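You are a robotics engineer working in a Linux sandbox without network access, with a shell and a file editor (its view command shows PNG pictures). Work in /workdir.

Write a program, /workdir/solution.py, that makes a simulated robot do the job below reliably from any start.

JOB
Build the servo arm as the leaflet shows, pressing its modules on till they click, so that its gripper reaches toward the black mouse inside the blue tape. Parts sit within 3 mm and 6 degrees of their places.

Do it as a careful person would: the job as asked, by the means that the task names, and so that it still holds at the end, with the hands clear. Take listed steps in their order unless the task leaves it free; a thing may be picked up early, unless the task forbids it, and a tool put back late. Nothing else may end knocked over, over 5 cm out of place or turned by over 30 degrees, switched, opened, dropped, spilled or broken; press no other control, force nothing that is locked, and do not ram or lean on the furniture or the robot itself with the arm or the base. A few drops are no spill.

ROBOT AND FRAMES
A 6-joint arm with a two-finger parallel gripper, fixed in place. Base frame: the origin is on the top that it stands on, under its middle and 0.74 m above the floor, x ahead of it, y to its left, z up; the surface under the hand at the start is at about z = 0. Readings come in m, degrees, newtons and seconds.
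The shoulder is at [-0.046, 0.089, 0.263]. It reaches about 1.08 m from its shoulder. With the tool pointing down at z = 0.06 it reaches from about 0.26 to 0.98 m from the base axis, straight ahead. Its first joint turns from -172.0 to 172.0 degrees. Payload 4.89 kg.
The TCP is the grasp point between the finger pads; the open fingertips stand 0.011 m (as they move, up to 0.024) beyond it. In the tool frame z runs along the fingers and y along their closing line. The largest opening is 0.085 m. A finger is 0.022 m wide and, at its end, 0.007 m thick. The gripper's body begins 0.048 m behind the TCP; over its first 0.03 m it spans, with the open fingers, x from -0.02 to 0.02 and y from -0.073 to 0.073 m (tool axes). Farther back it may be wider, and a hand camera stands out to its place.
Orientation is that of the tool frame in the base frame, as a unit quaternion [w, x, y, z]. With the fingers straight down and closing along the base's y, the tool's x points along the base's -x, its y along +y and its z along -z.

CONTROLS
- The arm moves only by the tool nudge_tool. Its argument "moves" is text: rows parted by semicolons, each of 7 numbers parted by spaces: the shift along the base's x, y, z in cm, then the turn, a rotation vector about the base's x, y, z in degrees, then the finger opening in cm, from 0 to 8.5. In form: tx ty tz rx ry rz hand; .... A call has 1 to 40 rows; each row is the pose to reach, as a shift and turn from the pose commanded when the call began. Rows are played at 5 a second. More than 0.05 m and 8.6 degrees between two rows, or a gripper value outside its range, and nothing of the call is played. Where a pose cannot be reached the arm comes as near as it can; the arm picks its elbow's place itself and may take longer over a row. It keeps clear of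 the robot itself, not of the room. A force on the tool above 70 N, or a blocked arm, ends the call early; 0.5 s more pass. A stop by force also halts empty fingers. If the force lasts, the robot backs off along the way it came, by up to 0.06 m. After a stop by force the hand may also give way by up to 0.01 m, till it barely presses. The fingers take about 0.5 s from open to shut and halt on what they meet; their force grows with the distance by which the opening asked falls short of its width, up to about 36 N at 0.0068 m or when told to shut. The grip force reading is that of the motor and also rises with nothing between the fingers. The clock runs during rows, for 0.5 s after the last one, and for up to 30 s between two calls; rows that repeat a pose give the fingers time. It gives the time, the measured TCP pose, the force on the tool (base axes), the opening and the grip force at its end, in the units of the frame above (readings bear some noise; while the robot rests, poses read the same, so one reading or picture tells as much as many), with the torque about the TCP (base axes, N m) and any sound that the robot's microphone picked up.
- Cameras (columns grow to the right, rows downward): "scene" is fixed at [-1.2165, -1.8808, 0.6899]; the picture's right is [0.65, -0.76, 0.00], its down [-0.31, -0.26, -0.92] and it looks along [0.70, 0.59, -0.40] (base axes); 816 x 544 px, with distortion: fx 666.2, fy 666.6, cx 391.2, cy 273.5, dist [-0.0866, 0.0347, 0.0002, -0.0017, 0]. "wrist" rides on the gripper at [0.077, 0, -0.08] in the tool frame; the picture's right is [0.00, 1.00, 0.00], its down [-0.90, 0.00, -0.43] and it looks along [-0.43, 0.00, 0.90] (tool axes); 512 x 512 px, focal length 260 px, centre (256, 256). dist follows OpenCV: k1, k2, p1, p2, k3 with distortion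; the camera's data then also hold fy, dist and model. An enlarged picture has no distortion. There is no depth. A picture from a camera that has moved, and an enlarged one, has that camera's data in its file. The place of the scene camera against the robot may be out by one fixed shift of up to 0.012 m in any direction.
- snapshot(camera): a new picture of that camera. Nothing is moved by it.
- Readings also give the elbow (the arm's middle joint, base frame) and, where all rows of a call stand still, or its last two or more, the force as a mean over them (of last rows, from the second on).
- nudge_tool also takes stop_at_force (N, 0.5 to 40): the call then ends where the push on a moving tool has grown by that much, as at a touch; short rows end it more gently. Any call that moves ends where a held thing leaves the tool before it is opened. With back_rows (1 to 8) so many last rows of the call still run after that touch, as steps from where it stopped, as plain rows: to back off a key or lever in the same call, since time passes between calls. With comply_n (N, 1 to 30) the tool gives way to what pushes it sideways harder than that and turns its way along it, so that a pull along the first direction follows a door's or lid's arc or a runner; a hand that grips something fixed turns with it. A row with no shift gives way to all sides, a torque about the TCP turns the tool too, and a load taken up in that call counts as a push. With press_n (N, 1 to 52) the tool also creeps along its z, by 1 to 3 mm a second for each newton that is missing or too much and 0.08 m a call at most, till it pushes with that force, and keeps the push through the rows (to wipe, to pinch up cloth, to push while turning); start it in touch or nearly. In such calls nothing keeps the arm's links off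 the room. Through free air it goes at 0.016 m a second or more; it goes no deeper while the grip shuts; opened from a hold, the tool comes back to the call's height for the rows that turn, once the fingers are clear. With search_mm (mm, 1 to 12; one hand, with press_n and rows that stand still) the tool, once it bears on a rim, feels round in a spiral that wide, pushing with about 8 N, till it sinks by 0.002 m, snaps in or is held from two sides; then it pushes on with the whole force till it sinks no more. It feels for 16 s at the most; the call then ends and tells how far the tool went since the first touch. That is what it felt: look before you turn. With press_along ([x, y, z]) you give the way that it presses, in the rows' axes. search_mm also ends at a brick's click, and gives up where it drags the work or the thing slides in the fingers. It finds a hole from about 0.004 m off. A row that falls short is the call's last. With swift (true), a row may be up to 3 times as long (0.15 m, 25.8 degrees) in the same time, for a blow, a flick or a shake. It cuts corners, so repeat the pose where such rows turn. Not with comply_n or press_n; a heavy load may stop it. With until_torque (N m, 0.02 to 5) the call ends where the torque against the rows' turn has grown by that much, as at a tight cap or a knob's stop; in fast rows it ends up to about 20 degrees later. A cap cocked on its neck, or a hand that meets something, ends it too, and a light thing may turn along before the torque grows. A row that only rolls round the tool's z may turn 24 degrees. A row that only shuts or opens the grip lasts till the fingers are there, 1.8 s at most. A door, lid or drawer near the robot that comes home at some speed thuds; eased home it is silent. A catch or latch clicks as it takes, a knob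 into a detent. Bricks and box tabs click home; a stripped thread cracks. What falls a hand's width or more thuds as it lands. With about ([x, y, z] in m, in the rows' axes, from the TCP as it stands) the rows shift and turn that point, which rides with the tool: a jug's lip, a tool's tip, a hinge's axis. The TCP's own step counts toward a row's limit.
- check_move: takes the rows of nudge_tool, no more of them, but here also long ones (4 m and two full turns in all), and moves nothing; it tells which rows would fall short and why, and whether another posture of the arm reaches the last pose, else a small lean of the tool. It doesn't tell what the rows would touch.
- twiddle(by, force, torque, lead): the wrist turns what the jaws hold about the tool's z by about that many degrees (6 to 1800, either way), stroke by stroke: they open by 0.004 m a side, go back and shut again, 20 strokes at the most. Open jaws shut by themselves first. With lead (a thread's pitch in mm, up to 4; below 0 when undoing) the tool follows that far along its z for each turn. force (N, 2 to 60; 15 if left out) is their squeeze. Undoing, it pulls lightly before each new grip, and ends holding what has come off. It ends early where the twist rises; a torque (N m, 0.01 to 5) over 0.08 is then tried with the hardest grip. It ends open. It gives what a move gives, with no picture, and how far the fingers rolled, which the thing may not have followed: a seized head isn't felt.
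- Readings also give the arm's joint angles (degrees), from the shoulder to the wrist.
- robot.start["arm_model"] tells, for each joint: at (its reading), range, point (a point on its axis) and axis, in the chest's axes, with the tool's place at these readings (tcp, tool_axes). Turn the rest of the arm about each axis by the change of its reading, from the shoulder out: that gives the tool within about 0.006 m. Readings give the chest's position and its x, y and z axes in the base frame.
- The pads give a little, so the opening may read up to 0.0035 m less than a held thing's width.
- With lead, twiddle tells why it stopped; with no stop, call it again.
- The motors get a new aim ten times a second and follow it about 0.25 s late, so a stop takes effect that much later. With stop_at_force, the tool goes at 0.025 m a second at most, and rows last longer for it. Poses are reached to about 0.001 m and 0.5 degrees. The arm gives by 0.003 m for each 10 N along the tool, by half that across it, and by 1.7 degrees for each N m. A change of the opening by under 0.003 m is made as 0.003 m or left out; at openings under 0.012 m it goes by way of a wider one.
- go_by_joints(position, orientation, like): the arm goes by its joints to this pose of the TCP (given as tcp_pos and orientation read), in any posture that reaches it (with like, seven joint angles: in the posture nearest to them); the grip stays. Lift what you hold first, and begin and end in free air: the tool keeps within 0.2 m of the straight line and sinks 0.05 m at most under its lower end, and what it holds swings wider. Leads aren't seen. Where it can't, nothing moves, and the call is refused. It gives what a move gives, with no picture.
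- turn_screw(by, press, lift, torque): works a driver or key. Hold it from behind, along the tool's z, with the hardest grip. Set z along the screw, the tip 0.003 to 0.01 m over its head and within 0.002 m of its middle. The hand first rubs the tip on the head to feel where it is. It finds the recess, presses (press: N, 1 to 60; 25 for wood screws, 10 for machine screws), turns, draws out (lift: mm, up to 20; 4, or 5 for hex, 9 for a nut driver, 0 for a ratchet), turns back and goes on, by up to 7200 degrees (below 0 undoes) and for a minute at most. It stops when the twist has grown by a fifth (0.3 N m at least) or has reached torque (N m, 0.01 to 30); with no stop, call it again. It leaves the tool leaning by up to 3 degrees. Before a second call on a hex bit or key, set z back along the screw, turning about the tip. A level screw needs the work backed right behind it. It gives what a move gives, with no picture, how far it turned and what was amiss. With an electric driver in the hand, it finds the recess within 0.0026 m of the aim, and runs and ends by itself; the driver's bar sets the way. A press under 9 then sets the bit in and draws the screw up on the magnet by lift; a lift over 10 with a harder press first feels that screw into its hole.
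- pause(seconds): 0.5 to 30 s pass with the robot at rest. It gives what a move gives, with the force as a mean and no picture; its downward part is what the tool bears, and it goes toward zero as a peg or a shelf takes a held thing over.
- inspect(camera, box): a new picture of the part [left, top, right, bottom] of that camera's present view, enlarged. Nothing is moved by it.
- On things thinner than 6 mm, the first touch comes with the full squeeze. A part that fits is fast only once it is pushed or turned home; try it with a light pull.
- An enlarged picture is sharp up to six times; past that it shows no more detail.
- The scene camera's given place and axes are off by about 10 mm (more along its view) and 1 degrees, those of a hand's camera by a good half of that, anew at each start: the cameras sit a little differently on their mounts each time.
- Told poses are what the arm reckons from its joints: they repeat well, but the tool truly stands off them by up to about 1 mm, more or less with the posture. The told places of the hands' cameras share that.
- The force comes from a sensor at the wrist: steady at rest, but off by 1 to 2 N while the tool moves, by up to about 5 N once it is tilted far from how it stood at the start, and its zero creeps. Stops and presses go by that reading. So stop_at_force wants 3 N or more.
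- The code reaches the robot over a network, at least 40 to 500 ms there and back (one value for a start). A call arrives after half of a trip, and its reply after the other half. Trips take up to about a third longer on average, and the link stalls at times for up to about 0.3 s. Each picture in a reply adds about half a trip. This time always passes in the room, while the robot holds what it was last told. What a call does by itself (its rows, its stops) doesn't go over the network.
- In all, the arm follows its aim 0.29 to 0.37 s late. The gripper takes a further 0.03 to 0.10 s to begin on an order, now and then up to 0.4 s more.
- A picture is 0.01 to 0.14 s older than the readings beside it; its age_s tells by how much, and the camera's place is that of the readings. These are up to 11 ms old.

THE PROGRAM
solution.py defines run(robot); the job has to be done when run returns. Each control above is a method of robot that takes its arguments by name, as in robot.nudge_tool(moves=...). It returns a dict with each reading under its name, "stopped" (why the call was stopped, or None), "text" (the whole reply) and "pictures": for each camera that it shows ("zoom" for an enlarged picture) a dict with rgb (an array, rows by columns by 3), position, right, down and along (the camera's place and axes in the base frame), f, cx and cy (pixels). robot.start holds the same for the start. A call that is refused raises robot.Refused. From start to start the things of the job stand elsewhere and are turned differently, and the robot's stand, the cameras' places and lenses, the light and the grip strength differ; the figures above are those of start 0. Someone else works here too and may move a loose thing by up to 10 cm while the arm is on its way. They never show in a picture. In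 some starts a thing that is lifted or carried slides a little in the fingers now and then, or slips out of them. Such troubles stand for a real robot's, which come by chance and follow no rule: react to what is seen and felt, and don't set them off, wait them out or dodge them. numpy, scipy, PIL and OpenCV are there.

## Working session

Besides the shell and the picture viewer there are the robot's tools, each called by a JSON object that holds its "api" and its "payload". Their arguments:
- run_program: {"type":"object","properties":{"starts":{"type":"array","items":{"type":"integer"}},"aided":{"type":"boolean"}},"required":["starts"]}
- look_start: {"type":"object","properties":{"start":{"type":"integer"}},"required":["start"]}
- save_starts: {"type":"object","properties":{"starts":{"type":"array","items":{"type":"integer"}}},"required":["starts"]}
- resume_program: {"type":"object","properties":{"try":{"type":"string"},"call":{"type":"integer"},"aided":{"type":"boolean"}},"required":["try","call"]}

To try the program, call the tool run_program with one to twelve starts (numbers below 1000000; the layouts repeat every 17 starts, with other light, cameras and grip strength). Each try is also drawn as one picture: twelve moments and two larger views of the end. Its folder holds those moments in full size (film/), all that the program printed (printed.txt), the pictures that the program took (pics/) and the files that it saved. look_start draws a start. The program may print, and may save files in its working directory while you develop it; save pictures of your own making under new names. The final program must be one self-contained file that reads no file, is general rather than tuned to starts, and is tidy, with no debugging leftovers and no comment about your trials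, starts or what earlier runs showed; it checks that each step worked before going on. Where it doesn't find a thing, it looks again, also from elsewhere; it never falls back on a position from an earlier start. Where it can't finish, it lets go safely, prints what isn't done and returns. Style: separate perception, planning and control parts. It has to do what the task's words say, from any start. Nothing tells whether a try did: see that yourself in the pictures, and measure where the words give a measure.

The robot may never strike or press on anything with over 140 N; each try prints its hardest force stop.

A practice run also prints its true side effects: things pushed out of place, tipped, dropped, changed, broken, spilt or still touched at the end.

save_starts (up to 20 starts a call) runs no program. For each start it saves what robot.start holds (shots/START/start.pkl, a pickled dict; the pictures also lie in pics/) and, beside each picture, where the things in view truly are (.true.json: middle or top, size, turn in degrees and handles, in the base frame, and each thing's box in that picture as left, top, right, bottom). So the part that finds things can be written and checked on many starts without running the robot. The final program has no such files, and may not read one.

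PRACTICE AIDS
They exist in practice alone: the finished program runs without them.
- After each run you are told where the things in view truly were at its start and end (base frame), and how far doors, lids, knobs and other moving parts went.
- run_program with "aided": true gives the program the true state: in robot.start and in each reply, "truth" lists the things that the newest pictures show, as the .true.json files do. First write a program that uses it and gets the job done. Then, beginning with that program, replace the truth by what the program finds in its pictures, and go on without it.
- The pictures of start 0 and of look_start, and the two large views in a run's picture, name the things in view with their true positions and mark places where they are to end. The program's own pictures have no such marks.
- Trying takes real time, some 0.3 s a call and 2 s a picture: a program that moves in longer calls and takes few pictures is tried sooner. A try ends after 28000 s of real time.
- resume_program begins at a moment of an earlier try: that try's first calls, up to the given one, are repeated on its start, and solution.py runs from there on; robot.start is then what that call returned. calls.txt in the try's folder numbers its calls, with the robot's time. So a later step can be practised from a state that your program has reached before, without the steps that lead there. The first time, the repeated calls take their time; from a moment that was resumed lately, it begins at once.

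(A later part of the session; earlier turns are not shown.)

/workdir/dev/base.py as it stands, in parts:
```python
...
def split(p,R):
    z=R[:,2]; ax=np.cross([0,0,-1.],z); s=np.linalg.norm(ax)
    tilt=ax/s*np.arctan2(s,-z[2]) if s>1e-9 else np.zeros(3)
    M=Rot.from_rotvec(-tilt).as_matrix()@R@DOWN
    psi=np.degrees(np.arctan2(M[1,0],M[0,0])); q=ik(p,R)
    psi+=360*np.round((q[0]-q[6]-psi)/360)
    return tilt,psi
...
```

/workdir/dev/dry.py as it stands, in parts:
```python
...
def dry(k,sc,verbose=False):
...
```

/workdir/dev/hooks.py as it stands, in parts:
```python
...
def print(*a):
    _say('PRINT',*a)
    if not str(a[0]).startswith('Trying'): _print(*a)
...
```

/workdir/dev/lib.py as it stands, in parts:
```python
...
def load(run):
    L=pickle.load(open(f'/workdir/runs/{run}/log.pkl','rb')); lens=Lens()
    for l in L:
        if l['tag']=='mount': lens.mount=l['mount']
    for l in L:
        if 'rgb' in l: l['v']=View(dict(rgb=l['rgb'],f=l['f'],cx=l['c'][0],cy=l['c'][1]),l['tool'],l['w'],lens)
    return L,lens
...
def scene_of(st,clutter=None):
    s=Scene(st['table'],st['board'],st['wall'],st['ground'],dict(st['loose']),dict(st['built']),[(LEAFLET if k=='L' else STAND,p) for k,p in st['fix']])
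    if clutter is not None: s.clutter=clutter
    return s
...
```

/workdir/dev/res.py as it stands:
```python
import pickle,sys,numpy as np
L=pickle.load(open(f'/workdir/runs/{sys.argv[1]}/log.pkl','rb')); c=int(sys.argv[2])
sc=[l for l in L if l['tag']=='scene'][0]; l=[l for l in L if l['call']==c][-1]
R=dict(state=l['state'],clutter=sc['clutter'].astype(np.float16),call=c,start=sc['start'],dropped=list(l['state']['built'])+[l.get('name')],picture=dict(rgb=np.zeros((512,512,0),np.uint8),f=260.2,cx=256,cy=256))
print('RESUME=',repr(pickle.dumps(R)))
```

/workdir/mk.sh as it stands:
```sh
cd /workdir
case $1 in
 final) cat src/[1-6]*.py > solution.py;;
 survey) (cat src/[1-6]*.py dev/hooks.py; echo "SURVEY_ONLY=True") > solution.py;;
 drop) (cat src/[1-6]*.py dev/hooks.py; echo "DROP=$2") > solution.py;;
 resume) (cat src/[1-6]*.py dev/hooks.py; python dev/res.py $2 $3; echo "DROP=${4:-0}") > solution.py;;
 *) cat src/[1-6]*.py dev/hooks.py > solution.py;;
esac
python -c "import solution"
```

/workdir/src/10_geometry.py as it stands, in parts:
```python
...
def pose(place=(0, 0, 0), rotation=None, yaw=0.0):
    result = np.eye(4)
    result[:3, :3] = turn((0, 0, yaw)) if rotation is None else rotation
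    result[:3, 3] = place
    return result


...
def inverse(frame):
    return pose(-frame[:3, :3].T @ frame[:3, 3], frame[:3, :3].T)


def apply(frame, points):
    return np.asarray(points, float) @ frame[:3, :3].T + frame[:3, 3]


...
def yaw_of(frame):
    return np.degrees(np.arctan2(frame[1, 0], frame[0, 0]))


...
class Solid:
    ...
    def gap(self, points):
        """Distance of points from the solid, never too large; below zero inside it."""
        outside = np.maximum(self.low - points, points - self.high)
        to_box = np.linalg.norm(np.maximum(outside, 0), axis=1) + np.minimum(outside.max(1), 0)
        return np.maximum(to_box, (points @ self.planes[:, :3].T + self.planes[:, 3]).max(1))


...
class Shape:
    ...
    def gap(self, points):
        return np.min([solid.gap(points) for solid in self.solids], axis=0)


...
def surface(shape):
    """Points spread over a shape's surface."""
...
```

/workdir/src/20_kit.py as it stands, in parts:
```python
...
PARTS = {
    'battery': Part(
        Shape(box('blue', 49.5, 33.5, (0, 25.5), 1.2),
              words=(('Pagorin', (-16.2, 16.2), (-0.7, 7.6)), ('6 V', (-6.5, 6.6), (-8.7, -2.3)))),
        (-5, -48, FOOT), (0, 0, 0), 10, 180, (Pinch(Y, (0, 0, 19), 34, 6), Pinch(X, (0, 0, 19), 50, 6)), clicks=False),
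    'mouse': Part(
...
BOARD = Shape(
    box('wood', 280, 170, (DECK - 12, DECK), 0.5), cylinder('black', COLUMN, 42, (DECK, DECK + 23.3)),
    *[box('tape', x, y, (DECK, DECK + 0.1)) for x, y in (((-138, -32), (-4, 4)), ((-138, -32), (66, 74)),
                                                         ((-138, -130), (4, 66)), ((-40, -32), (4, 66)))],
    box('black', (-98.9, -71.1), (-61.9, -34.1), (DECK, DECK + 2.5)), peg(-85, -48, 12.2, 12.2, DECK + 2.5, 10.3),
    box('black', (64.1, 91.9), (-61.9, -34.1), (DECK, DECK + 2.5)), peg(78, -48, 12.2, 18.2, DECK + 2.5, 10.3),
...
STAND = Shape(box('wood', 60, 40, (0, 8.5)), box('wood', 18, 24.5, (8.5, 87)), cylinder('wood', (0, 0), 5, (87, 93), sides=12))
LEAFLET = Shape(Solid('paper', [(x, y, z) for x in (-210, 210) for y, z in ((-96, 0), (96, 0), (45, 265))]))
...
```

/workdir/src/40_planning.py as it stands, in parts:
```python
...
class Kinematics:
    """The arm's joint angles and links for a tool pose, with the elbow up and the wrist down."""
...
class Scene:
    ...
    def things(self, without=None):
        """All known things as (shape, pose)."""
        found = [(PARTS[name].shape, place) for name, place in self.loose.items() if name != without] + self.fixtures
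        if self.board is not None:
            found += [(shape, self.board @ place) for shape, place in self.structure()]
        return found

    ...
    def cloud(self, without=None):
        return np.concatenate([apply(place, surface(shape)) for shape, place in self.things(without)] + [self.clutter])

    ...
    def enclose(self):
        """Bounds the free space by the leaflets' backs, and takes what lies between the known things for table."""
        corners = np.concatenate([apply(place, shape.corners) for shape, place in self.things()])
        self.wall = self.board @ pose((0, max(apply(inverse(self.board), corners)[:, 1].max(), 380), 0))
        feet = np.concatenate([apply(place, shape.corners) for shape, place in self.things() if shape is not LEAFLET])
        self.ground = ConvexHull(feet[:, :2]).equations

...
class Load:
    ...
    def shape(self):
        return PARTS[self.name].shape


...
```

```bash
cd /workdir && sed -n 1,260p src/60_job.py
```

```text
class Scout:
    """Moves the hand about, and keeps the scene up to date from what its camera sees."""

    AHEAD = (120, 0, 392, 272)      # the part of the picture that looks along the fingers

    def __init__(self, robot):
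        self.arm = Arm(robot)
        self.kinematics = Kinematics(robot.start)
        self.scene = Scene(table=LEAFLET.high[2])
        self.load = None

    def space(self, without=None):
        return Space(self.kinematics, self.scene, without)

    def go(self, tool, opening=None, then=()):
        """Travels to a pose, if there is a free way to it and the arm can go on to the poses after it."""
        arm = self.arm
        if not self.kinematics.reaches(arm.aim):
            arm.move(self.kinematics.eased(arm.aim, arm.roll), speed=0.5)
        cruise = 0 if self.load else self.scene.table + 175
        for way in itertools.islice(routes(self.space(), arm.aim, tool, max(opening or 0, arm.width), self.load, cruise), 3):
            if arm.can_follow(way + list(then)):
                arm.follow(way, opening)
                return True
        return False

    def face(self, spot, distance, yaw=0, lean=(0, 0), unhidden=False):
        """Brings the camera over a spot, with the hand empty and open; tells whether it could."""
        tools = viewpoints(self.space(), self.arm.lens, spot, distance, yaw, lean, unhidden)
        return any(self.go(tool, FULL_OPENING) for tool in itertools.islice(tools, 6))

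    def look_round(self, spot, distance, radius, leans, unhidden=False):
        """Enlarged views of the table round a spot, one for each wished lean."""
        ring = np.add(spot, [radius * heading(angle) for angle in range(0, 360, 30)])
        yaw = -100 if apply(inverse(self.scene.board), spot)[1] > 0 else 100
        return [self.arm.view(ring, 1.1) for lean in leans if self.face(spot, distance, yaw, lean, unhidden)]

    def find_board(self):
        """Finds the board, and with it the camera's true place on the hand."""
        arm, kinematics = self.arm, self.kinematics
        start = kinematics.coordinates(arm.aim)
        arm.move(kinematics.tool_at([start[0], max(start[1], 465), max(start[2], 380), *start[3:]]), FULL_OPENING)
        for bearing in (0, 35, -35, 70, -70):
            if not self.go(kinematics.tool_at([bearing, 465, 420, 0, 0, bearing])):
                continue
            view = arm.view()
            arm.lens.table = table_colour([view])
            board = find_board(view, kinematics.shoulder * (1, 1, 0) + 600 * heading(bearing))
            if board is None:
                continue
            wishes = ((0, (0, 0)), (0, (20, 0)), (70, (0, 20)), (130, (10, 0)), (-70, (-10, -20)), (-150, (0, 0)))
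            views = [arm.view(apply(board, BOARD.points)) for yaw, lean in wishes if self.face(board[:3, 3], 440, yaw, lean)]
            if len(views) >= 4:
                rough = guess_mount(arm.lens, views, [fit_board(board, view).place for view in views])
                found = calibrate(arm.lens, views, rough)
                if np.nanmedian(found.support) > 0.6:
                    self.scene.board = pose(found.place[:3, 3], yaw=yaw_of(found.place))
                    return
            arm.lens.mount = TOLD_MOUNT.copy()
        raise Trouble('the base board was not found')

    def sweep(self, columns, rows, distance):
        """A wide and an enlarged view from over each of some points in the board's frame."""
        views = []
        for number, x in enumerate(columns):
            for y in rows[::1 if number % 2 else -1]:
                spot = apply(self.scene.board, (x, y, 0))
                if np.linalg.norm((spot - self.kinematics.shoulder)[:2]) > 170 and self.face(spot, distance, -100 if y > 0 else 100):
                    views += [self.arm.view(), self.arm.view(window=self.AHEAD)]
        return views

    def survey(self):
        """Finds the parts and all else that stands round the board."""
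        scene = self.scene
        kinds = {name: (part.shape, part.period) for name, part in PARTS.items()} | {'stand': (STAND, 180)}
        views = self.sweep((-400, -200, 0, 200, 400), (-200, 0, 200), 470)
        self.arm.lens.table = table_colour(views[1::2])
        leaflets = [(LEAFLET, place) for place in find_leaflets(views, scene.board)]
        found = {}
        for rows in ((), (-100, 100), (-290, 0, 230)):
            views += self.sweep((-500, -300, -100, 100, 300, 440), rows, 430)
            relief = Relief(Grid.about(scene.board, (660, 440), 4.0), views)
            known = [(BOARD, scene.board)] + leaflets + [(kinds[name][0], place) for name, place in found.items()]
            spots = [spot for spot in relief.spots(known) if 170 < np.linalg.norm((spot - self.kinematics.shoulder)[:2]) < 1170]
            found |= recognise({name: kind for name, kind in kinds.items() if name not in found}, spots, views, known)
            if found.keys() >= PARTS.keys():
                break
        scene.table = scene.board[2, 3]
        scene.loose = {name: found[name] for name in PARTS if name in found}
        scene.fixtures = leaflets + [(STAND, place) for name, place in found.items() if name not in PARTS]
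        scene.clutter = relief.clutter(scene.things())
        scene.enclose()

    def find_again(self, name):
        """Looks for a part that is not where it was thought to be, first close by and then all over the table."""
        part, scene = PARTS[name], self.scene
        regions = [(apply(scene.board, (x, 0, 0)), 330, 480) for x in (-280, 280)]
        if name in scene.loose:
            spot = np.r_[foot(part.shape, scene.loose[name])[:2], scene.table]
            regions = [(spot, 150, 340), (spot, 300, 480)] + regions
        for middle, reach, distance in regions:
            views = self.look_round(middle, distance, reach + 20, ((20, 0), (0, 20), (0, -20)))
            others = scene.around(middle, 1.5 * reach, name)
            for merit, place in seek(part, views, scene.floors(middle, reach), others) if views else ():
                if merit < 0.8 or foot(part.shape, place)[2] > scene.table + 5 or part.shape.words:
                    merit, place = self.look_closely(name, place)
                if merit > LEAST_MERIT + 0.05:
                    return scene.note(name, place)
        raise Trouble(f'the {name} was not found')

    def look_closely(self, name, guess):
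        """Looks from several sides at what may be a part: (merit, pose)."""
        part, scene = PARTS[name], self.scene
        spot = apply(guess, part.shape.middle)
        views = self.look_round(spot, 270, part.shape.radius + 35, ((0, 0), (30, 0), (-10, 30), (-10, -30)), True)
        if len(views) < 2:
            return 0.0, guess
        return study(part, guess, views, scene.levels(spot), scene.around(spot, 150, name))

    def find_board_again(self):
        scene = self.scene
        views = self.look_round(scene.board[:3, 3], 520, 260, ((20, 0), (0, 20), (0, -20)))
        found = refit_board(scene.assembly(), scene.board, views) if views else None
        if found is None or not np.nanmedian(found.support) > 0.5:
            raise Trouble('the base board was not found')
        scene.board = found.place

    def check(self, name, least=LEAST_MERIT):
        """Looks at a loose part from where the hand is; tells whether it is about where it should be."""
        part, place = PARTS[name], self.scene.loose[name]
        view = self.arm.view(apply(place, part.shape.corners), 1.7)
        merit, seen = examine(part, place, [view], self.scene.around(place[:3, 3], 120, name))
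        if merit > least:
            self.scene.loose[name] = seen
        return merit > least


class Builder(Scout):
    """Takes the parts and builds them in."""

    def __init__(self, robot):
        super().__init__(robot)
        self.taken_at = None        # the tool's pose when it shut on the load
        self.in_hand = None         # how the load looked when its hold was last known
        self.unsure = set()         # the things that have to be looked for
        self.shaken = False         # whether something fell since the parts that lie free on the board were checked

    def holding(self):
        return self.load is not None and self.arm.width > 0.5 * self.load.width and self.arm.opening == 0

    def locate(self):
        """Looks for all things whose place is not sure."""
        if 'board' in self.unsure:
            self.find_board_again()
            self.unsure.discard('board')
        for name in [name for name in PARTS if name in self.unsure]:
            self.find_again(name)
            self.unsure.discard(name)

    def take(self, name, planner):
        """Picks a part up as a planner says, and gives what it planned for it; None if there is no plan."""
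        scene, confirmed = self.scene, False
        for _ in range(8):
            plan, expected = planner(), scene.loose[name]
            if plan is None:
                return None
            pick, goal = plan
            if not self.go(pick.hover, pick.opening, [pick.tool]):
                scene.barred.append(pick.tool)
            elif self.check(name) or confirmed:
                if is_near(expected, scene.loose[name], 3, 4):
                    self.grip(pick, scene.loose[name] @ inverse(expected) @ pick.tool)
                    return goal
            else:
                self.find_again(name)
                confirmed = is_near(expected, scene.loose[name], 2, 4)
        raise Trouble(f'the {name} could not be approached')

    def grip(self, pick, tool):
        """Goes down on a part, shuts the fingers, and lifts it."""
        arm, load = self.arm, replace(pick.load)
        place = tool @ load.hold
        arm.move(tool @ pose((0, 0, -35)))
        self.unsure.add(load.name)
        if arm.feel(tool, 7):
            self.scene.barred.append(tool)
            raise Trouble(f'the fingers met something at the {load.name}')
        arm.fingers(0, 4)
        if not (-load.width / 2 if pick.rough else -4.5) < arm.width - load.width < 2.5:
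            arm.fingers(pick.opening)
            self.scene.barred.append(tool)
            raise Trouble(f'the fingers did not close on the {load.name}')
        load.hold = load.hold.copy()
        load.hold[[0, 2], 3] = (inverse(arm.tool) @ place)[[0, 2], 3]
        self.in_hand = fit_hold(load.shape, load.hold, arm.view(apply(place, load.shape.corners), 1.4),
                                self.scene.around(place[:3, 3], 80, load.name))
        self.load, self.taken_at = load, tool
        del self.scene.loose[load.name]
        self.unsure.discard(load.name)
        arm.move(shifted(arm.aim, (0, 0, 2 if pick.rough else 26)))

    def bring(self, place, height):
        """Carries the load to some height over a pose, and gives a view of it there."""
        arm, load = self.arm, self.load
        end = place @ inverse(load.hold)
        if not self.go(shifted(end, (0, 0, height)), then=[end]):
            self.scene.barred.append(end)
            raise Trouble(f'there is no way to carry the {load.name}')
        if not self.holding():
            raise Trouble(f'the {load.name} slipped out')
        view = arm.view(np.r_[apply(arm.tool @ load.hold, load.shape.corners), apply(place, load.shape.corners)], 1.4)
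        slide = slide_in_hand(load.shape, self.in_hand, view, self.scene.around(place[:3, 3], 150))
        if slide is None:
            raise Trouble(f'the {load.name} has moved far in the fingers')
        load.hold, self.in_hand.place = slide @ load.hold, slide @ self.in_hand.place
        return view

    def let_go(self):
        """Opens the fingers, draws the hand back, and gives the pose in which the load was left."""
        arm, load = self.arm, self.load
        arm.ease()
        place = arm.tool @ load.hold
        arm.fingers(min(load.width + 9, FULL_OPENING))
        self.load, self.scene.loose[load.name] = None, place
        arm.move(arm.aim @ pose((0, 0, -HOVER)))
        return place

    def put_down(self, place, final):
        """Lets the load go on the table in one pose, from which it is to come to rest in another."""
        name = self.load.name
        self.bring(place, 26)
        self.arm.feel(shifted(place @ inverse(self.load.hold), (0, 0, -4)), 4, 2.0)
        self.let_go()
        self.scene.loose[name] = final
        if not (is_near(place, final, 1, 1) and self.check(name, 0.7)):
            self.unsure.add(name)

    def aim_at(self, name, seat):
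        """Brings the load over its seat: (the seat as it is found, the tool's pose that puts the load home)."""
        scene, load, part = self.scene, self.load, PARTS[name]
        for height in sorted({0, part.mate[2]}, reverse=True):
            view = self.bring(scene.board @ scene.true_seat(name, seat), height + part.travel + 35)
        held = view.tool @ load.hold
        if part.round_piece and part.round_piece[0] == Z and not part.keyed_unseen:
            load.hold = spun(load.hold, part.mate, fit_spin(load.shape, held, view, []))
        if part.parent:
            under, place = PARTS[part.parent], scene.board @ scene.built[part.parent]
            others = [thing for thing in scene.around(place[:3, 3], 150) if thing[0] is not under.shape]
            twist = fit_spin(under.shape, place, view, others + [(load.shape, held)])
            if abs(twist) > PLAY:
                scene.built[part.parent] = spun(scene.built[part.parent], under.mate, twist)
        seat = scene.true_seat(name, seat)
        found = fit_mate(scene.assembly(), scene.board, apply(seat, part.mate), view, [(load.shape, held)])
        if found.support[0] < 0.4 or difference(found.place, scene.board)[0] > 2.5:
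            self.unsure.add('board')
            raise Trouble('the board is not where it was')
        return seat, (found.place if found.support[0] > 0.6 else scene.board) @ seat @ inverse(load.hold)
```

```bash
cd /workdir && sed -n 260,500p src/60_job.py; cat src/50_control.py
```

```text
    def insert(self, part, end):
        """Lowers the load till it has slid on to its seat; tells whether it has."""
        arm = self.arm

        def sunk():
            return arm.tool[2, 3] - end[2, 3] < max(part.travel - 4, 4)

        if not is_near(arm.aim, shifted(end, (0, 0, arm.aim[2, 3] - end[2, 3])), 1, 1):
            arm.move(shifted(end, (0, 0, part.travel + 35)), speed=0.5)
        if arm.feel(shifted(end, (0, 0, part.travel + 6)), 6):
            return False
        unloaded = arm.force
        arm.feel(shifted(end, (0, 0, -2 if part.clicks else -4)), 5, 1.5)
        if part.keyed_unseen and not sunk():
            self.feel_for_key(sunk, unloaded)
        if not sunk():
            arm.play([arm.aim] * 5, press_n=10)
        if not sunk():
            arm.play([arm.aim] * 5, press_n=10, search_mm=3)
        return sunk() or arm.clicked()

    def feel_for_key(self, sunk, unloaded):
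        """Turns the load under a light push till its socket drops on to the peg, which a dip on the way points to."""
        arm = self.arm
        step, push, lowest_yet = np.copysign(7, arm.roll), 7, np.inf

        def spin(angle):
            slack = 0.1 * (arm.force - unloaded) * (1, 1, 0)
            arm.play([pose(arm.aim[:3, 3] + slack * share, turn((0, 0, angle * share)) @ arm.aim[:3, :3])
                      for share in (0.2, 0.4, 0.6, 0.8, 1, 1, 1)], press_n=push)

        for _ in range(22):
            spin(step)
            if arm.torque[2] * np.sign(step) < -0.15:
                spin(-2 * np.sign(step))
            if sunk():
                return
            if arm.tool[2, 3] > lowest_yet + 0.4:
                step, push, lowest_yet = np.copysign(4, -step), 10, np.inf
            lowest_yet = min(lowest_yet, arm.tool[2, 3])

    def press(self, end, forces):
        """Presses harder and harder till there is a click, or the tool has sunk too far."""
        arm = self.arm
        for force in forces:
            if not arm.clicked() and arm.tool[2, 3] > end[2, 3] - 3.5:
                arm.play([arm.aim] * 5, press_n=force)
        arm.ease()

    def push_home(self, name):
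        """Presses on top of a part with the shut fingertips."""
        arm = self.arm
        end = plan_push(self.space(name), name, self.scene.loose[name])
        if end is not None and self.go(shifted(end, (0, 0, 30)), 0, [end]):
            arm.feel(shifted(end, (0, 0, -2)), 5, 1.5)
            self.press(end, (15, 22, 28, 34))
            arm.move(shifted(end, (0, 0, HOVER)), FULL_OPENING)

    def seat(self, name, planned):
        """Puts the load in its place, presses it home and checks it."""
        arm, scene, part = self.arm, self.scene, PARTS[name]
        for _ in range(3):
            seat, end = self.aim_at(name, planned)
            arm.sounds.clear()
            if self.insert(part, end):
                break
            arm.ease()
            arm.move(shifted(arm.aim, (0, 0, part.travel + 25)), speed=0.5)
        else:
            raise Trouble(f'the {name} does not go on')
        if part.clicks:
            self.press(end, (12, 18, 22, 26))
        self.let_go()
        scene.loose[name] = scene.board @ seat
        if part.clicks and not arm.clicked():
            self.push_home(name)
        if not (part.clicks and arm.clicked()):
            if not self.check(name):
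                self.unsure.add(name)
            if part.clicks or name in self.unsure or not is_near(scene.board @ seat, scene.loose[name], 2.2, 4):
                raise Trouble(f'the {name} is not home')
        del scene.loose[name]
        scene.built[name] = seat

    def remedy(self, name):
        """Moves a part to where it is easier to take; tells whether that could be done."""
        goal = self.take(name, lambda: plan_remedy(self.kinematics, self.scene, name))
        if goal is not None:
            self.put_down(*goal)
            self.locate()
        return goal is not None

    def drag(self, name):
        """Drags a part that cannot be lifted; tells whether that could be done."""
        shift = self.take(name, lambda: plan_drag(self.space(name), name, self.scene.loose[name]))
        if shift is not None:
            self.arm.feel(shifted(self.arm.aim, shift), 12)
            self.let_go()
            self.unsure.add(name)
            self.locate()
        return shift is not None

    def clear_away(self, name):
        """Moves a part from where it lies; first a neighbour, if that keeps the hand from it."""
        scene = self.scene
        if self.remedy(name):
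            return
        other = blocker(self.kinematics, scene, name)
        if other in scene.built:
            scene.loose[other] = scene.board @ scene.built.pop(other)
        if not (other and self.remedy(other) and self.remedy(name)) and not self.drag(name):
            scene.barred.clear()
            self.unsure.add(name)
            raise Trouble(f'the hand finds no room at the {name}')

    def look_ahead(self, name):
        """Before a tall part goes on, moves the later parts that it would put out of reach."""
        if PARTS[name].seat[2] + PARTS[name].shape.high[2] > 130:
            for later in [other for other in self.scene.loose if other != name]:
                space = Space(self.kinematics, self.scene.before(later), later)
                if not easy_to_seat(space, later, self.scene.loose[later]) and \
                        easy_to_seat(self.space(later), later, self.scene.loose[later]) or \
                        plan_seating(space, later, self.scene.loose[later]) is None:
                    self.remedy(later)

    def review(self):
        """Looks whether the parts that do not click are still in their places; those that are not count as loose."""
        scene = self.scene
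        for name in [name for name in scene.built if not PARTS[name].clicks]:
            part, place = PARTS[name], scene.board @ scene.built[name]
            views = self.look_round(place[:3, 3], 300, part.shape.radius + 30, ((0, 0), (20, 20)), True)
            seat = scene.built.pop(name)
            merit, seen = examine(part, place, views, scene.around(place[:3, 3], 150))
            if not views or merit > LEAST_MERIT and is_near(place, seen, 2.4, 4.5):
                scene.built[name] = seat
            else:
                scene.loose[name] = seen if merit > LEAST_MERIT else place
                self.find_again(name)
                if is_near(place, scene.loose[name], 2.4, 4.5):
                    scene.built[name] = seat
                    del scene.loose[name]
        self.shaken = False

    def recover(self):
        """Gets the hand empty and clear after some trouble."""
        arm, scene, load = self.arm, self.scene, self.load
        arm.play([arm.aim] * 2)
        if self.holding():
            arm.ease()
            arm.move(shifted(arm.aim, (0, 0, 20)), speed=0.5)
            return self.set_aside()
        if load is not None:
            place = arm.tool @ load.hold
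            scene.loose[load.name] = shifted(place, (0, 0, scene.table - foot(load.shape, place)[2]))
            scene.barred.append(self.taken_at)
            self.unsure.add(load.name)
            self.load, self.shaken = None, True
        back = arm.aim @ pose((0, 0, -40))
        if self.kinematics.reaches(back):
            arm.move(back, speed=0.5)

    def set_aside(self):
        """Lays the load down on a free spot, as it is turned now, by touch alone."""
        arm, load, space = self.arm, self.load, self.space()
        place = arm.tool @ load.hold
        under = foot(load.shape, place)
        for spot in free_spots(space, load.shape, under):
            end = shifted(arm.tool, spot - under)
            if space.room(shifted(end, (0, 0, 8)), load.width + 12, load) > 6 and self.go(shifted(end, (0, 0, 35)), then=[end]):
                arm.feel(shifted(end, (0, 0, -10)), 4, 2.0)
                self.let_go()
                self.unsure.add(load.name)
                return
        raise Trouble(f'there is no room to lay the {load.name} down')

    def advance(self, name):
        """Builds a part in, or does the next thing that this needs."""
        scene = self.scene
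        if name not in scene.loose:
            self.find_again(name)
        for other in scene.in_the_way(name):
            self.clear_away(other)
        if self.next_part() == name:
            self.look_ahead(name)
            seat = self.take(name, lambda: plan_seating(self.space(name), name, scene.loose[name]))
            if seat is None:
                self.clear_away(name)
            else:
                self.seat(name, seat)

    def next_part(self):
        return next((name for name in PARTS if name not in self.scene.built), None)

    def build(self):
        """Builds all parts in, in their order, and tries again after trouble."""
        tries, troubled = collections.Counter(), False
        while tries[self.next_part()] < MOST_TRIES:
            tries[self.next_part()] += 1
            try:
                if troubled:
                    self.recover()
                    troubled = False
                self.locate()
                if self.shaken or self.next_part() is None:
                    self.review()
                if self.next_part() is None:
                    return
                self.advance(self.next_part())
            except Trouble as trouble:
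                print(f'Trying again: {trouble}.')
                troubled = True

    def withdraw(self):
        """Ends with the hand empty and well above everything."""
        arm = self.arm
        for _ in range(3):
            try:
                if self.load is not None:
                    self.recover()
                if self.scene.board is not None:
                    self.face(self.scene.board[:3, 3], 520)
                return
            except (Trouble, arm.robot.Refused) as trouble:
                print(f'While withdrawing: {trouble}.')


def run(robot):
    builder = Builder(robot)
    try:
        builder.find_board()
        builder.survey()
        builder.build()
    except (Trouble, robot.Refused) as trouble:
        print(f'Stopped: {trouble}.')
    builder.withdraw()
    left = [name for name in PARTS if name not in builder.scene.built]
    print('Not built in: ' + ', '.join(left) if left else 'The servo arm is built.')


# ======================================================================================
# Control
# ======================================================================================

GIVE = 0.37                 # mm by which the arm yields to each newton along the tool
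MOST_TRIES = 12             # for each part


class Trouble(Exception):
    """A step did not go as planned."""


class Arm:
    """Moves the tool and takes pictures."""

    def __init__(self, robot):
        self.robot = robot
        self.lens = Lens()
        self.opening = FULL_OPENING         # as last asked for
        self.camera_offsets = []
        self.sounds = []
        self.note(robot.start)
        self.aim = self.tool

    def note(self, reply):
        w, x, y, z = reply['orientation']
        self.tool = pose(np.array(reply['tcp_pos']) * 1000, Rotation.from_quat([x, y, z, w]).as_matrix())
        self.width = reply['width'] * 1000
        self.roll = reply['joint angles'][-1]
        self.force = np.array(reply['ft_force'])
        self.torque = np.array(reply['ft_torque'])
        return self.listen(reply)

    def listen(self, reply):
        for line in reply.get('text', '').splitlines():
            if line.startswith('heard'):
                self.sounds += re.findall('[a-z]+', line)[1:]
        return reply

    def clicked(self):
        return 'snap' in self.sounds or 'click' in self.sounds

    def rows(self, tools):
        """Poses as the text of rows."""
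        rows, spin = [], np.zeros(3)
        for tool in tools:
            short = turn_of(tool[:3, :3] @ self.aim[:3, :3].T)
            spin = min((short, short - 360 * unit(short)), key=lambda way: np.linalg.norm(way - spin))
            rows.append(np.r_[(tool[:3, 3] - self.aim[:3, 3]) / 10, spin, self.opening / 10])
        return '; '.join(' '.join(f'{value:.3f}' for value in row) for row in rows)

    def can_follow(self, tools):
        """Asks the robot whether it could go through the poses."""
        some = tools[::-1][::len(tools) // 40 + 1][::-1]
        return 'fall short' not in self.robot.check_move(moves=self.rows(some))['text']

    def play(self, tools, opening=None, **options):
        """Plays poses as rows, in one call."""
        self.opening = self.opening if opening is None else float(np.clip(opening, 0, FULL_OPENING))
        reply = self.note(self.robot.nudge_tool(moves=self.rows(tools), **options))
        if 'press_n' in options:
            self.aim = self.tool @ pose((0, 0, -GIVE * self.force @ self.tool[:3, 2]))
        elif reply['stopped'] or difference(tools[-1], self.tool)[0] > 2:
            self.aim = shifted(self.tool, -GIVE * self.force * (np.linalg.norm(self.force) > 4))
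        else:
            self.aim = blend(tools[-1], self.tool, 0.5)
        if 'left the tool' in (reply['stopped'] or ''):
            raise Trouble('the part slipped out of the fingers')
        return reply

    def follow(self, tools, opening=None, speed=1.0):
        """Goes through the poses, starting and ending gently."""
        rows = pace([self.aim] + list(tools), speed)
        rows += [rows[-1]] * 2
        for first in range(0, len(rows), 40):
            reply = self.play(rows[first:first + 40], opening)
            if reply['stopped']:
                raise Trouble(f"the arm stopped on its way: {reply['stopped']}")
        if difference(rows[-1], self.tool)[0] > 2:
            self.play(straight(self.aim, rows[-1])[:38] + [rows[-1]] * 2)
        if difference(rows[-1], self.tool)[0] > 5:
            raise Trouble('the arm fell short of its aim')

    def move(self, tool, opening=None, speed=1.0):
        self.follow(straight(self.aim, tool), opening, speed)

    def feel(self, tool, force, spacing=5.0):
        """Goes straight to a pose unless the tool meets something; tells whether it did."""
        rows = straight(self.aim, tool, spacing)
        return bool(self.play(rows[:39] + [rows[:39][-1]], stop_at_force=force)['stopped'])

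    def ease(self):
        """Takes the push off the tool."""
        for _ in range(3):
            if -self.force @ self.tool[:3, 2] < 3:
                break
            self.play([self.tool] * 3)

    def fingers(self, opening, rows=3):
        return self.play([self.aim] * rows, opening)

    def view(self, points=None, pad=1.25, window=None):
        """A picture; enlarged on the given points or window, if any."""
        if points is not None:
            whole = self.robot.start['pictures']['wrist']
            pixels = View(whole, self.tool, self.width, self.lens).pixels(points)
            side = whole['rgb'].shape[0]
            low, high = np.clip(pixels.min(0), 0, side), np.clip(pixels.max(0), 0, side)
            size = int(np.clip((high - low).max() * pad, side / 5, side - 2))
            left, top = np.clip((low + high - size) / 2, 0, side - size)
            window = (left, top, left + size, top + size)
        if window is None:
            picture = self.listen(self.robot.snapshot(camera='wrist'))['pictures']['wrist']
        else:
            picture = self.listen(self.robot.inspect(camera='wrist', box=[int(v) for v in window]))['pictures']['zoom']
        axes = Rotation.from_matrix(np.c_[picture['right'], picture['down'], picture['along']]).as_matrix()
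        told = pose(np.array(picture['position']) * 1000, axes) @ inverse(TOLD_MOUNT)
        self.camera_offsets.append(told[:3, 3] - self.tool[:3, 3])
        told = shifted(told, -np.mean(self.camera_offsets, axis=0))
        return View(picture, blend(self.tool, told, 0.5), self.width, self.lens)


def blend(first, second, share):
    step = turn_of(second[:3, :3] @ first[:3, :3].T)
    return pose(first[:3, 3] + share * (second - first)[:3, 3], turn(step * share) @ first[:3, :3])


def pace(tools, speed):
    """Rows along a path, within the limits of a row and slower at both ends."""
    efforts = [max(shift / 44, spin / 8) / speed for shift, spin in map(difference, tools, tools[1:])]
    marks = np.r_[0, np.cumsum(efforts)] + np.arange(len(tools)) * 1e-9
    count = int(np.ceil(marks[-1] + 1.2))
    steps = np.minimum(np.minimum(np.arange(1, count + 1), np.arange(count, 0, -1)) * 0.4, 1)
    while steps.sum() < marks[-1]:
        steps = np.insert(steps, len(steps) // 2, 1.0)
    places = np.interp(np.cumsum(steps) / steps.sum() * marks[-1], marks, np.arange(len(tools)))
    return [blend(tools[min(int(at), len(tools) - 2)], tools[min(int(at), len(tools) - 2) + 1],
                  at - min(int(at), len(tools) - 2)) for at in places]
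```

```bash
cd /workdir && cat > dev/stress.py <<'EOF'
exec(open('/workdir/dev/dry.py').read().split("if __name__")[0])
runs=sorted(glob.glob('/workdir/runs/02[1-3]_start*'))+['/workdir/runs/017_start10','/workdir/runs/018_start5']
S=[]
for r in runs:
    L=pickle.load(open(r+'/log.pkl','rb')); l=[l for l in L if l['tag']=='scene'][0]
    S.append((r,{k:v for k,v in l['start'].items() if k!='pictures'},l['state'],l['clutter'])); del L
pickle.dump(S,open('/workdir/dev/scenes.pkl','wb'))
for r,st,state,cl in S:
    sc=scene_of(state,cl); out=[]
    for n,P in sc.loose.items():
        own=apply(P,surface(PARTS[n].shape))[:,:2]
        d=min((KDTree(apply(Q,surface(sh))[:,:2]).query(own)[0].min(), 'L' if sh is LEAFLET else 'B' if sh is BOARD else 'S' if sh is STAND else 'p') for sh,Q in sc.things(n))
        out.append((round(d[0]),d[1],n[:5]))
    print(r[-8:],sorted(out)[:6])
EOF
python dev/stress.py
```

```text
1_start0 [(23, 'p', 'base '), (23, 'p', 'shoul'), (25, 'B', 'upper'), (26, 'p', 'camer'), (26, 'p', 'stop '), (30, 'L', 'mouse')]
1_start1 [(19, 'B', 'mouse'), (21, 'p', 'base '), (21, 'p', 'shoul'), (23, 'L', 'forea'), (25, 'B', 'count'), (25, 'p', 'batte')]
1_start2 [(27, 'p', 'shoul'), (27, 'p', 'upper'), (28, 'p', 'batte'), (28, 'p', 'gripp'), (32, 'L', 'mouse'), (34, 'p', 'elbow')]
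1_start3 [(22, 'B', 'forea'), (23, 'S', 'wrist'), (34, 'S', 'batte'), (35, 'L', 'mouse'), (35, 'L', 'upper'), (40, 'B', 'count')]
2_start2 [(27, 'p', 'shoul'), (27, 'p', 'upper'), (28, 'p', 'batte'), (28, 'p', 'gripp'), (32, 'L', 'mouse'), (35, 'p', 'elbow')]
2_start3 [(22, 'B', 'forea'), (23, 'S', 'wrist'), (35, 'L', 'mouse'), (35, 'L', 'upper'), (35, 'S', 'batte'), (40, 'B', 'count')]
2_start4 [(28, 'p', 'camer'), (28, 'p', 'shoul'), (28, 'p', 'turnt'), (28, 'p', 'wrist'), (31, 'B', 'stop '), (37, 'B', 'batte')]
2_start6 [(27, 'B', 'count'), (27, 'S', 'contr'), (27, 'p', 'forea'), (27, 'p', 'stop '), (43, 'B', 'gripp'), (45, 'L', 'elbow')]
2_start7 [(22, 'B', 'forea'), (26, 'p', 'upper'), (30, 'B', 'batte'), (32, 'B', 'mouse'), (33, 'p', 'contr'), (34, 'p', 'wrist')]
2_start8 [(18, 'B', 'gripp'), (24, 'B', 'shoul'), (28, 'L', 'forea'), (28, 'S', 'batte'), (29, 'B', 'stop '), (30, 'p', 'base ')]
_start11 [(23, 'B', 'mouse'), (25, 'B', 'forea'), (26, 'p', 'stop '), (26, 'p', 'wrist'), (28, 'p', 'batte'), (28, 'p', 'camer')]
_start12 [(20, 'p', 'camer'), (20, 'p', 'gripp'), (22, 'L', 'mouse'), (29, 'B', 'upper'), (29, 'S', 'wrist'), (33, 'p', 'count')]
_start13 [(22, 'S', 'contr'), (23, 'B', 'mouse'), (28, 'p', 'camer'), (28, 'p', 'wrist'), (31, 'B', 'gripp'), (33, 'p', 'count')]
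_start14 [(25, 'S', 'camer'), (26, 'p', 'mouse'), (26, 'p', 'wrist'), (29, 'B', 'upper'), (31, 'L', 'count'), (32, 'L', 'forea')]
_start15 [(22, 'B', 'forea'), (25, 'B', 'base '), (28, 'L', 'upper'), (28, 'p', 'batte'), (28, 'p', 'camer'), (31, 'S', 'contr')]
_start16 [(24, 'B', 'camer'), (24, 'L', 'forea'), (31, 'L', 'wrist'), (47, 'p', 'elbow'), (47, 'p', 'shoul'), (48, 'S', 'contr')]
3_start9 [(20, 'L', 'forea'), (22, 'p', 'count'), (25, 'S', 'contr'), (29, 'B', 'mouse'), (34, 'p', 'base '), (34, 'p', 'turnt')]
_start10 [(17, 'B', 'base '), (21, 'S', 'wrist'), (25, 'p', 'shoul'), (25, 'p', 'turnt'), (30, 'B', 'mouse'), (37, 'p', 'camer')]
8_start5 [(24, 'L', 'forea'), (25, 'B', 'shoul'), (33, 'p', 'base '), (35, 'p', 'turnt'), (35, 'p', 'wrist'), (36, 'S', 'gripp')]
```

```bash
cd /workdir && cat > dev/stress2.py <<'EOF'
exec(open('/workdir/dev/dry.py').read().split("if __name__")[0])
S=pickle.load(open('/workdir/dev/scenes.pkl','rb'))
def make(seed):
    rng=np.random.default_rng(seed)
    r,st,state,cl=S[rng.integers(len(S))]; sc=scene_of(state,cl); k=Kinematics(st)
    pool=np.concatenate([[apply(inverse(s[2]['board']),apply(P,PARTS[n].shape.middle)) for n,P in s[2]['loose'].items()] for s in S if abs(yaw_of(s[2]['board'])-yaw_of(sc.board))<10])
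    sc.loose={}
    for n in sorted(PARTS,key=lambda n:-PARTS[n].shape.radius):
        tree=KDTree(sc.cloud()[:,:2]); sh=PARTS[n].shape
        for _ in range(3000):
            c=apply(sc.board,pool[rng.integers(len(pool))]+np.r_[rng.normal(0,25,2),0]); 
            P=pose((c[0],c[1],sc.table),yaw=rng.uniform(0,360))@pose((-sh.middle[0],-sh.middle[1],0))
            rr=np.linalg.norm((c-k.shoulder)[:2]); own=apply(P,surface(sh))
            if 200<rr<1055 and tree.query(own[:,:2])[0].min()>22 and apply(inverse(sc.board),c)[1]>-260 and not any(s_.gap(apply(inverse(Q),own)).min()<0 for s_,Q in sc.things()): break
        sc.loose[n]=P
    sc.loose={n:sc.loose[n] for n in PARTS}; sc.enclose()
    return k,sc,r
if __name__=='__main__':
  for seed in range(int(sys.argv[1]),int(sys.argv[2])):
    k,sc,r=make(seed); t=time.time()
    print(seed,r[-8:],dry(k,sc),round(time.time()-t),flush=True)
EOF
OMP_NUM_THREADS=1 OPENBLAS_NUM_THREADS=1 nohup python dev/stress2.py 0 120 > dev/stress_a.txt 2>&1 &
cd /workdir && sh mk.sh && echo built
```

```text
built
```

{"api": "run_program", "payload": {"starts": [11,12,5,10], "aided": true}}

```text
start 11: the program ran to its end; ended at 829 s after 500 calls; force stops 0; side effects: none; picture: runs/024_start11/film.png
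truly, at the start (base frame, m): arm battery middle [0.472, -0.138, 0.013], turned 134.0 degrees; black mouse middle [0.692, -0.19, 0.016], turned 128.0 degrees; servo controller middle [0.4, -0.367, 0.012], turned -164.0 degrees; red stop button middle [0.498, -0.021, 0.013], turned -105.0 degrees; base servo middle [0.584, -0.628, 0.024], turned 116.0 degrees; turntable middle [0.92, -0.562, 0.012], turned 50.0 degrees; shoulder servo middle [0.863, -0.668, 0.024], turned -36.0 degrees; upper arm link middle [0.529, -0.426, 0.039], turned 23.0 degrees; blue elbow servo middle [1.027, -0.373, 0.024], turned 12.0 degrees; forearm tube middle [0.798, -0.308, 0.013], turned -47.0 degrees; counterweight middle [0.72, -0.567, 0.008], turned -59.0 degrees; wrist servo middle [0.546, -0.078, 0.033], turned 85.0 degrees; small gripper middle [0.339, -0.086, 0.06], turned -60.0 degrees; white camera middle [0.505, -0.201, 0.013], turned 151.0 degrees; wooden gripper stand middle [0.403, -0.17, 0.047], turned -45.0 degrees; purple motor driver middle [0.276, -0.071, 0.011], turned -45.0 degrees
truly, at the end (base frame, m): arm battery middle [0.616, -0.374, 0.029], turned -45.0 degrees; black mouse middle [0.618, -0.258, 0.03], turned -45.0 degrees; servo controller middle [0.675, -0.432, 0.029], turned -45.0 degrees; red stop button middle [0.56, -0.317, 0.03], turned -136.0 degrees; base servo middle [0.725, -0.364, 0.04], turned -45.0 degrees; turntable middle [0.732, -0.371, 0.066], turned 135.0 degrees; shoulder servo middle [0.737, -0.377, 0.091], turned -45.0 degrees; upper arm link middle [0.732, -0.371, 0.144], turned -45.0 degrees; blue elbow servo middle [0.737, -0.376, 0.197], turned -45.0 degrees; forearm tube middle [0.704, -0.343, 0.223], turned -45.0 degrees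; counterweight middle [0.752, -0.392, 0.234], turned -45.0 degrees; wrist servo middle [0.636, -0.276, 0.215], turned -45.0 degrees; small gripper middle [0.619, -0.257, 0.162], turned -45.0 degrees; white camera middle [0.636, -0.275, 0.251], turned -45.0 degrees; arm base board middle [0.654, -0.343, 0.019], turned -45.0 degrees
The servo arm is built.
drops 0 slips 0 other retries 0

start 12: the program ran to its end; ended at 972 s after 590 calls; force stops 0; side effects: none; picture: runs/024_start12/film.png
truly, at the start (base frame, m): arm battery middle [0.446, 0.255, 0.013], turned 81.0 degrees; black mouse middle [0.517, 0.419, 0.016], turned -1.0 degrees; servo controller middle [0.31, 0.312, 0.012], turned 42.0 degrees; red stop button middle [0.411, 0.553, 0.013], turned -1.0 degrees; base servo middle [0.604, 0.11, 0.024], turned -33.0 degrees; turntable middle [0.95, 0.163, 0.012], turned 40.0 degrees; shoulder servo middle [0.939, 0.273, 0.024], turned -79.0 degrees; upper arm link middle [0.844, 0.251, 0.039], turned 41.0 degrees; blue elbow servo middle [0.94, 0.389, 0.024], turned -40.0 degrees; forearm tube middle [0.775, 0.417, 0.013], turned -7.0 degrees; counterweight middle [0.88, 0.324, 0.008], turned 70.0 degrees; wrist servo middle [0.38, 0.14, 0.033], turned 33.0 degrees; small gripper middle [0.318, 0.421, 0.06], turned 114.0 degrees; white camera middle [0.383, 0.421, 0.013], turned -161.0 degrees; wooden gripper stand middle [0.355, 0.215, 0.047], turned 0.0 degrees; arm base board middle [0.655, 0.27, 0.019], turned 0.0 degrees
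truly, at the end (base frame, m): arm battery middle [0.651, 0.222, 0.029], turned 0.0 degrees; black mouse middle [0.57, 0.305, 0.03], turned 0.0 degrees; servo controller middle [0.733, 0.222, 0.029], turned 0.0 degrees; red stop button middle [0.57, 0.222, 0.03], turned 1.0 degrees; base servo middle [0.72, 0.305, 0.04], turned 0.0 degrees; turntable middle [0.73, 0.305, 0.066], turned 0.0 degrees; shoulder servo middle [0.738, 0.305, 0.091], turned 0.0 degrees; upper arm link middle [0.73, 0.305, 0.144], turned 0.0 degrees; blue elbow servo middle [0.737, 0.305, 0.197], turned 0.0 degrees; forearm tube middle [0.691, 0.305, 0.223], turned 0.0 degrees; counterweight middle [0.759, 0.305, 0.234], turned 0.0 degrees; wrist servo middle [0.595, 0.304, 0.215], turned 0.0 degrees; small gripper middle [0.57, 0.305, 0.162], turned 0.0 degrees; white camera middle [0.594, 0.305, 0.251], turned 0.0 degrees; arm base board middle [0.655, 0.27, 0.019], turned 0.0 degrees; arm leaflet middle [0.673, 0.574, 0.133], turned 4.0 degrees
The servo arm is built.
drops 0 slips 1 other retries 0

start 5: the program ran to its end; ended at 782 s after 479 calls; force stops 0; side effects: none; picture: runs/024_start5/film.png
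truly, at the start (base frame, m): black mouse middle [0.56, 0.429, 0.016], turned -2.0 degrees; servo controller middle [0.456, 0.371, 0.012], turned -103.0 degrees; base servo middle [0.861, 0.395, 0.024], turned 48.0 degrees; turntable middle [0.685, 0.107, 0.012], turned 67.0 degrees; shoulder servo middle [0.842, 0.162, 0.024], turned 7.0 degrees; upper arm link middle [1.022, 0.118, 0.039], turned -159.0 degrees; blue elbow servo middle [0.939, 0.06, 0.024], turned -101.0 degrees; forearm tube middle [0.733, 0.435, 0.013], turned -14.0 degrees; counterweight middle [0.983, 0.32, 0.008], turned 32.0 degrees; wrist servo middle [0.6, 0.109, 0.033], turned -68.0 degrees; small gripper middle [0.262, 0.219, 0.06], turned -134.0 degrees; white camera middle [0.43, 0.269, 0.013], turned -66.0 degrees; wooden gripper stand middle [0.355, 0.215, 0.047], turned 0.0 degrees
truly, at the end (base frame, m): arm battery middle [0.651, 0.222, 0.029], turned 0.0 degrees; black mouse middle [0.57, 0.305, 0.03], turned 1.0 degrees; servo controller middle [0.733, 0.222, 0.029], turned 0.0 degrees; red stop button middle [0.57, 0.222, 0.03], turned -90.0 degrees; base servo middle [0.72, 0.305, 0.04], turned 0.0 degrees; turntable middle [0.73, 0.305, 0.066], turned 0.0 degrees; shoulder servo middle [0.738, 0.305, 0.091], turned 0.0 degrees; upper arm link middle [0.73, 0.305, 0.144], turned 180.0 degrees; blue elbow servo middle [0.737, 0.305, 0.197], turned 0.0 degrees; forearm tube middle [0.691, 0.305, 0.223], turned 0.0 degrees; counterweight middle [0.76, 0.305, 0.234], turned 0.0 degrees; wrist servo middle [0.595, 0.304, 0.215], turned 0.0 degrees; small gripper middle [0.57, 0.305, 0.162], turned -180.0 degrees; white camera middle [0.594, 0.305, 0.251], turned 0.0 degrees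; arm base board middle [0.655, 0.27, 0.019], turned 0.0 degrees
The servo arm is built.
drops 0 slips 0 other retries 0

start 10: the program ran to its end; ended at 855 s after 472 calls; force stops 0; side effects: none; picture: runs/024_start10/film.png
truly, at the start (base frame, m): arm battery middle [0.293, 0.442, 0.013], turned 94.0 degrees; black mouse middle [0.363, 0.345, 0.016], turned -89.0 degrees; servo controller middle [0.183, 0.346, 0.012], turned 103.0 degrees; red stop button middle [0.453, -0.016, 0.013], turned -76.0 degrees; base servo middle [0.528, 0.09, 0.024], turned -122.0 degrees; turntable middle [0.632, 0.032, 0.012], turned -180.0 degrees; shoulder servo middle [0.664, -0.042, 0.024], turned -32.0 degrees; upper arm link middle [0.895, 0.273, 0.039], turned -144.0 degrees; blue elbow servo middle [0.83, 0.18, 0.024], turned 173.0 degrees; forearm tube middle [0.664, 0.379, 0.013], turned 1.0 degrees; counterweight middle [0.851, 0.338, 0.008], turned -25.0 degrees; wrist servo middle [0.18, 0.213, 0.033], turned -74.0 degrees; small gripper middle [0.361, -0.047, 0.06], turned -2.0 degrees; white camera middle [0.287, 0.364, 0.013], turned 10.0 degrees; wooden gripper stand middle [0.255, 0.165, 0.047], turned 0.0 degrees; arm base board middle [0.555, 0.22, 0.019], turned 0.0 degrees
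truly, at the end (base frame, m): arm battery middle [0.55, 0.172, 0.029], turned 0.0 degrees; black mouse middle [0.47, 0.255, 0.03], turned 0.0 degrees; servo controller middle [0.633, 0.172, 0.029], turned 0.0 degrees; red stop button middle [0.47, 0.172, 0.03], turned 0.0 degrees; base servo middle [0.62, 0.255, 0.04], turned 0.0 degrees; turntable middle [0.63, 0.255, 0.066], turned -180.0 degrees; shoulder servo middle [0.637, 0.255, 0.091], turned 0.0 degrees; upper arm link middle [0.63, 0.255, 0.144], turned 180.0 degrees; blue elbow servo middle [0.637, 0.255, 0.197], turned 0.0 degrees; forearm tube middle [0.59, 0.255, 0.223], turned 0.0 degrees; counterweight middle [0.659, 0.255, 0.234], turned 0.0 degrees; wrist servo middle [0.494, 0.254, 0.215], turned 0.0 degrees; small gripper middle [0.47, 0.255, 0.162], turned 0.0 degrees; white camera middle [0.494, 0.255, 0.251], turned 0.0 degrees; arm base board middle [0.555, 0.22, 0.019], turned 0.0 degrees
The servo arm is built.
drops 0 slips 0 other retries 0
```

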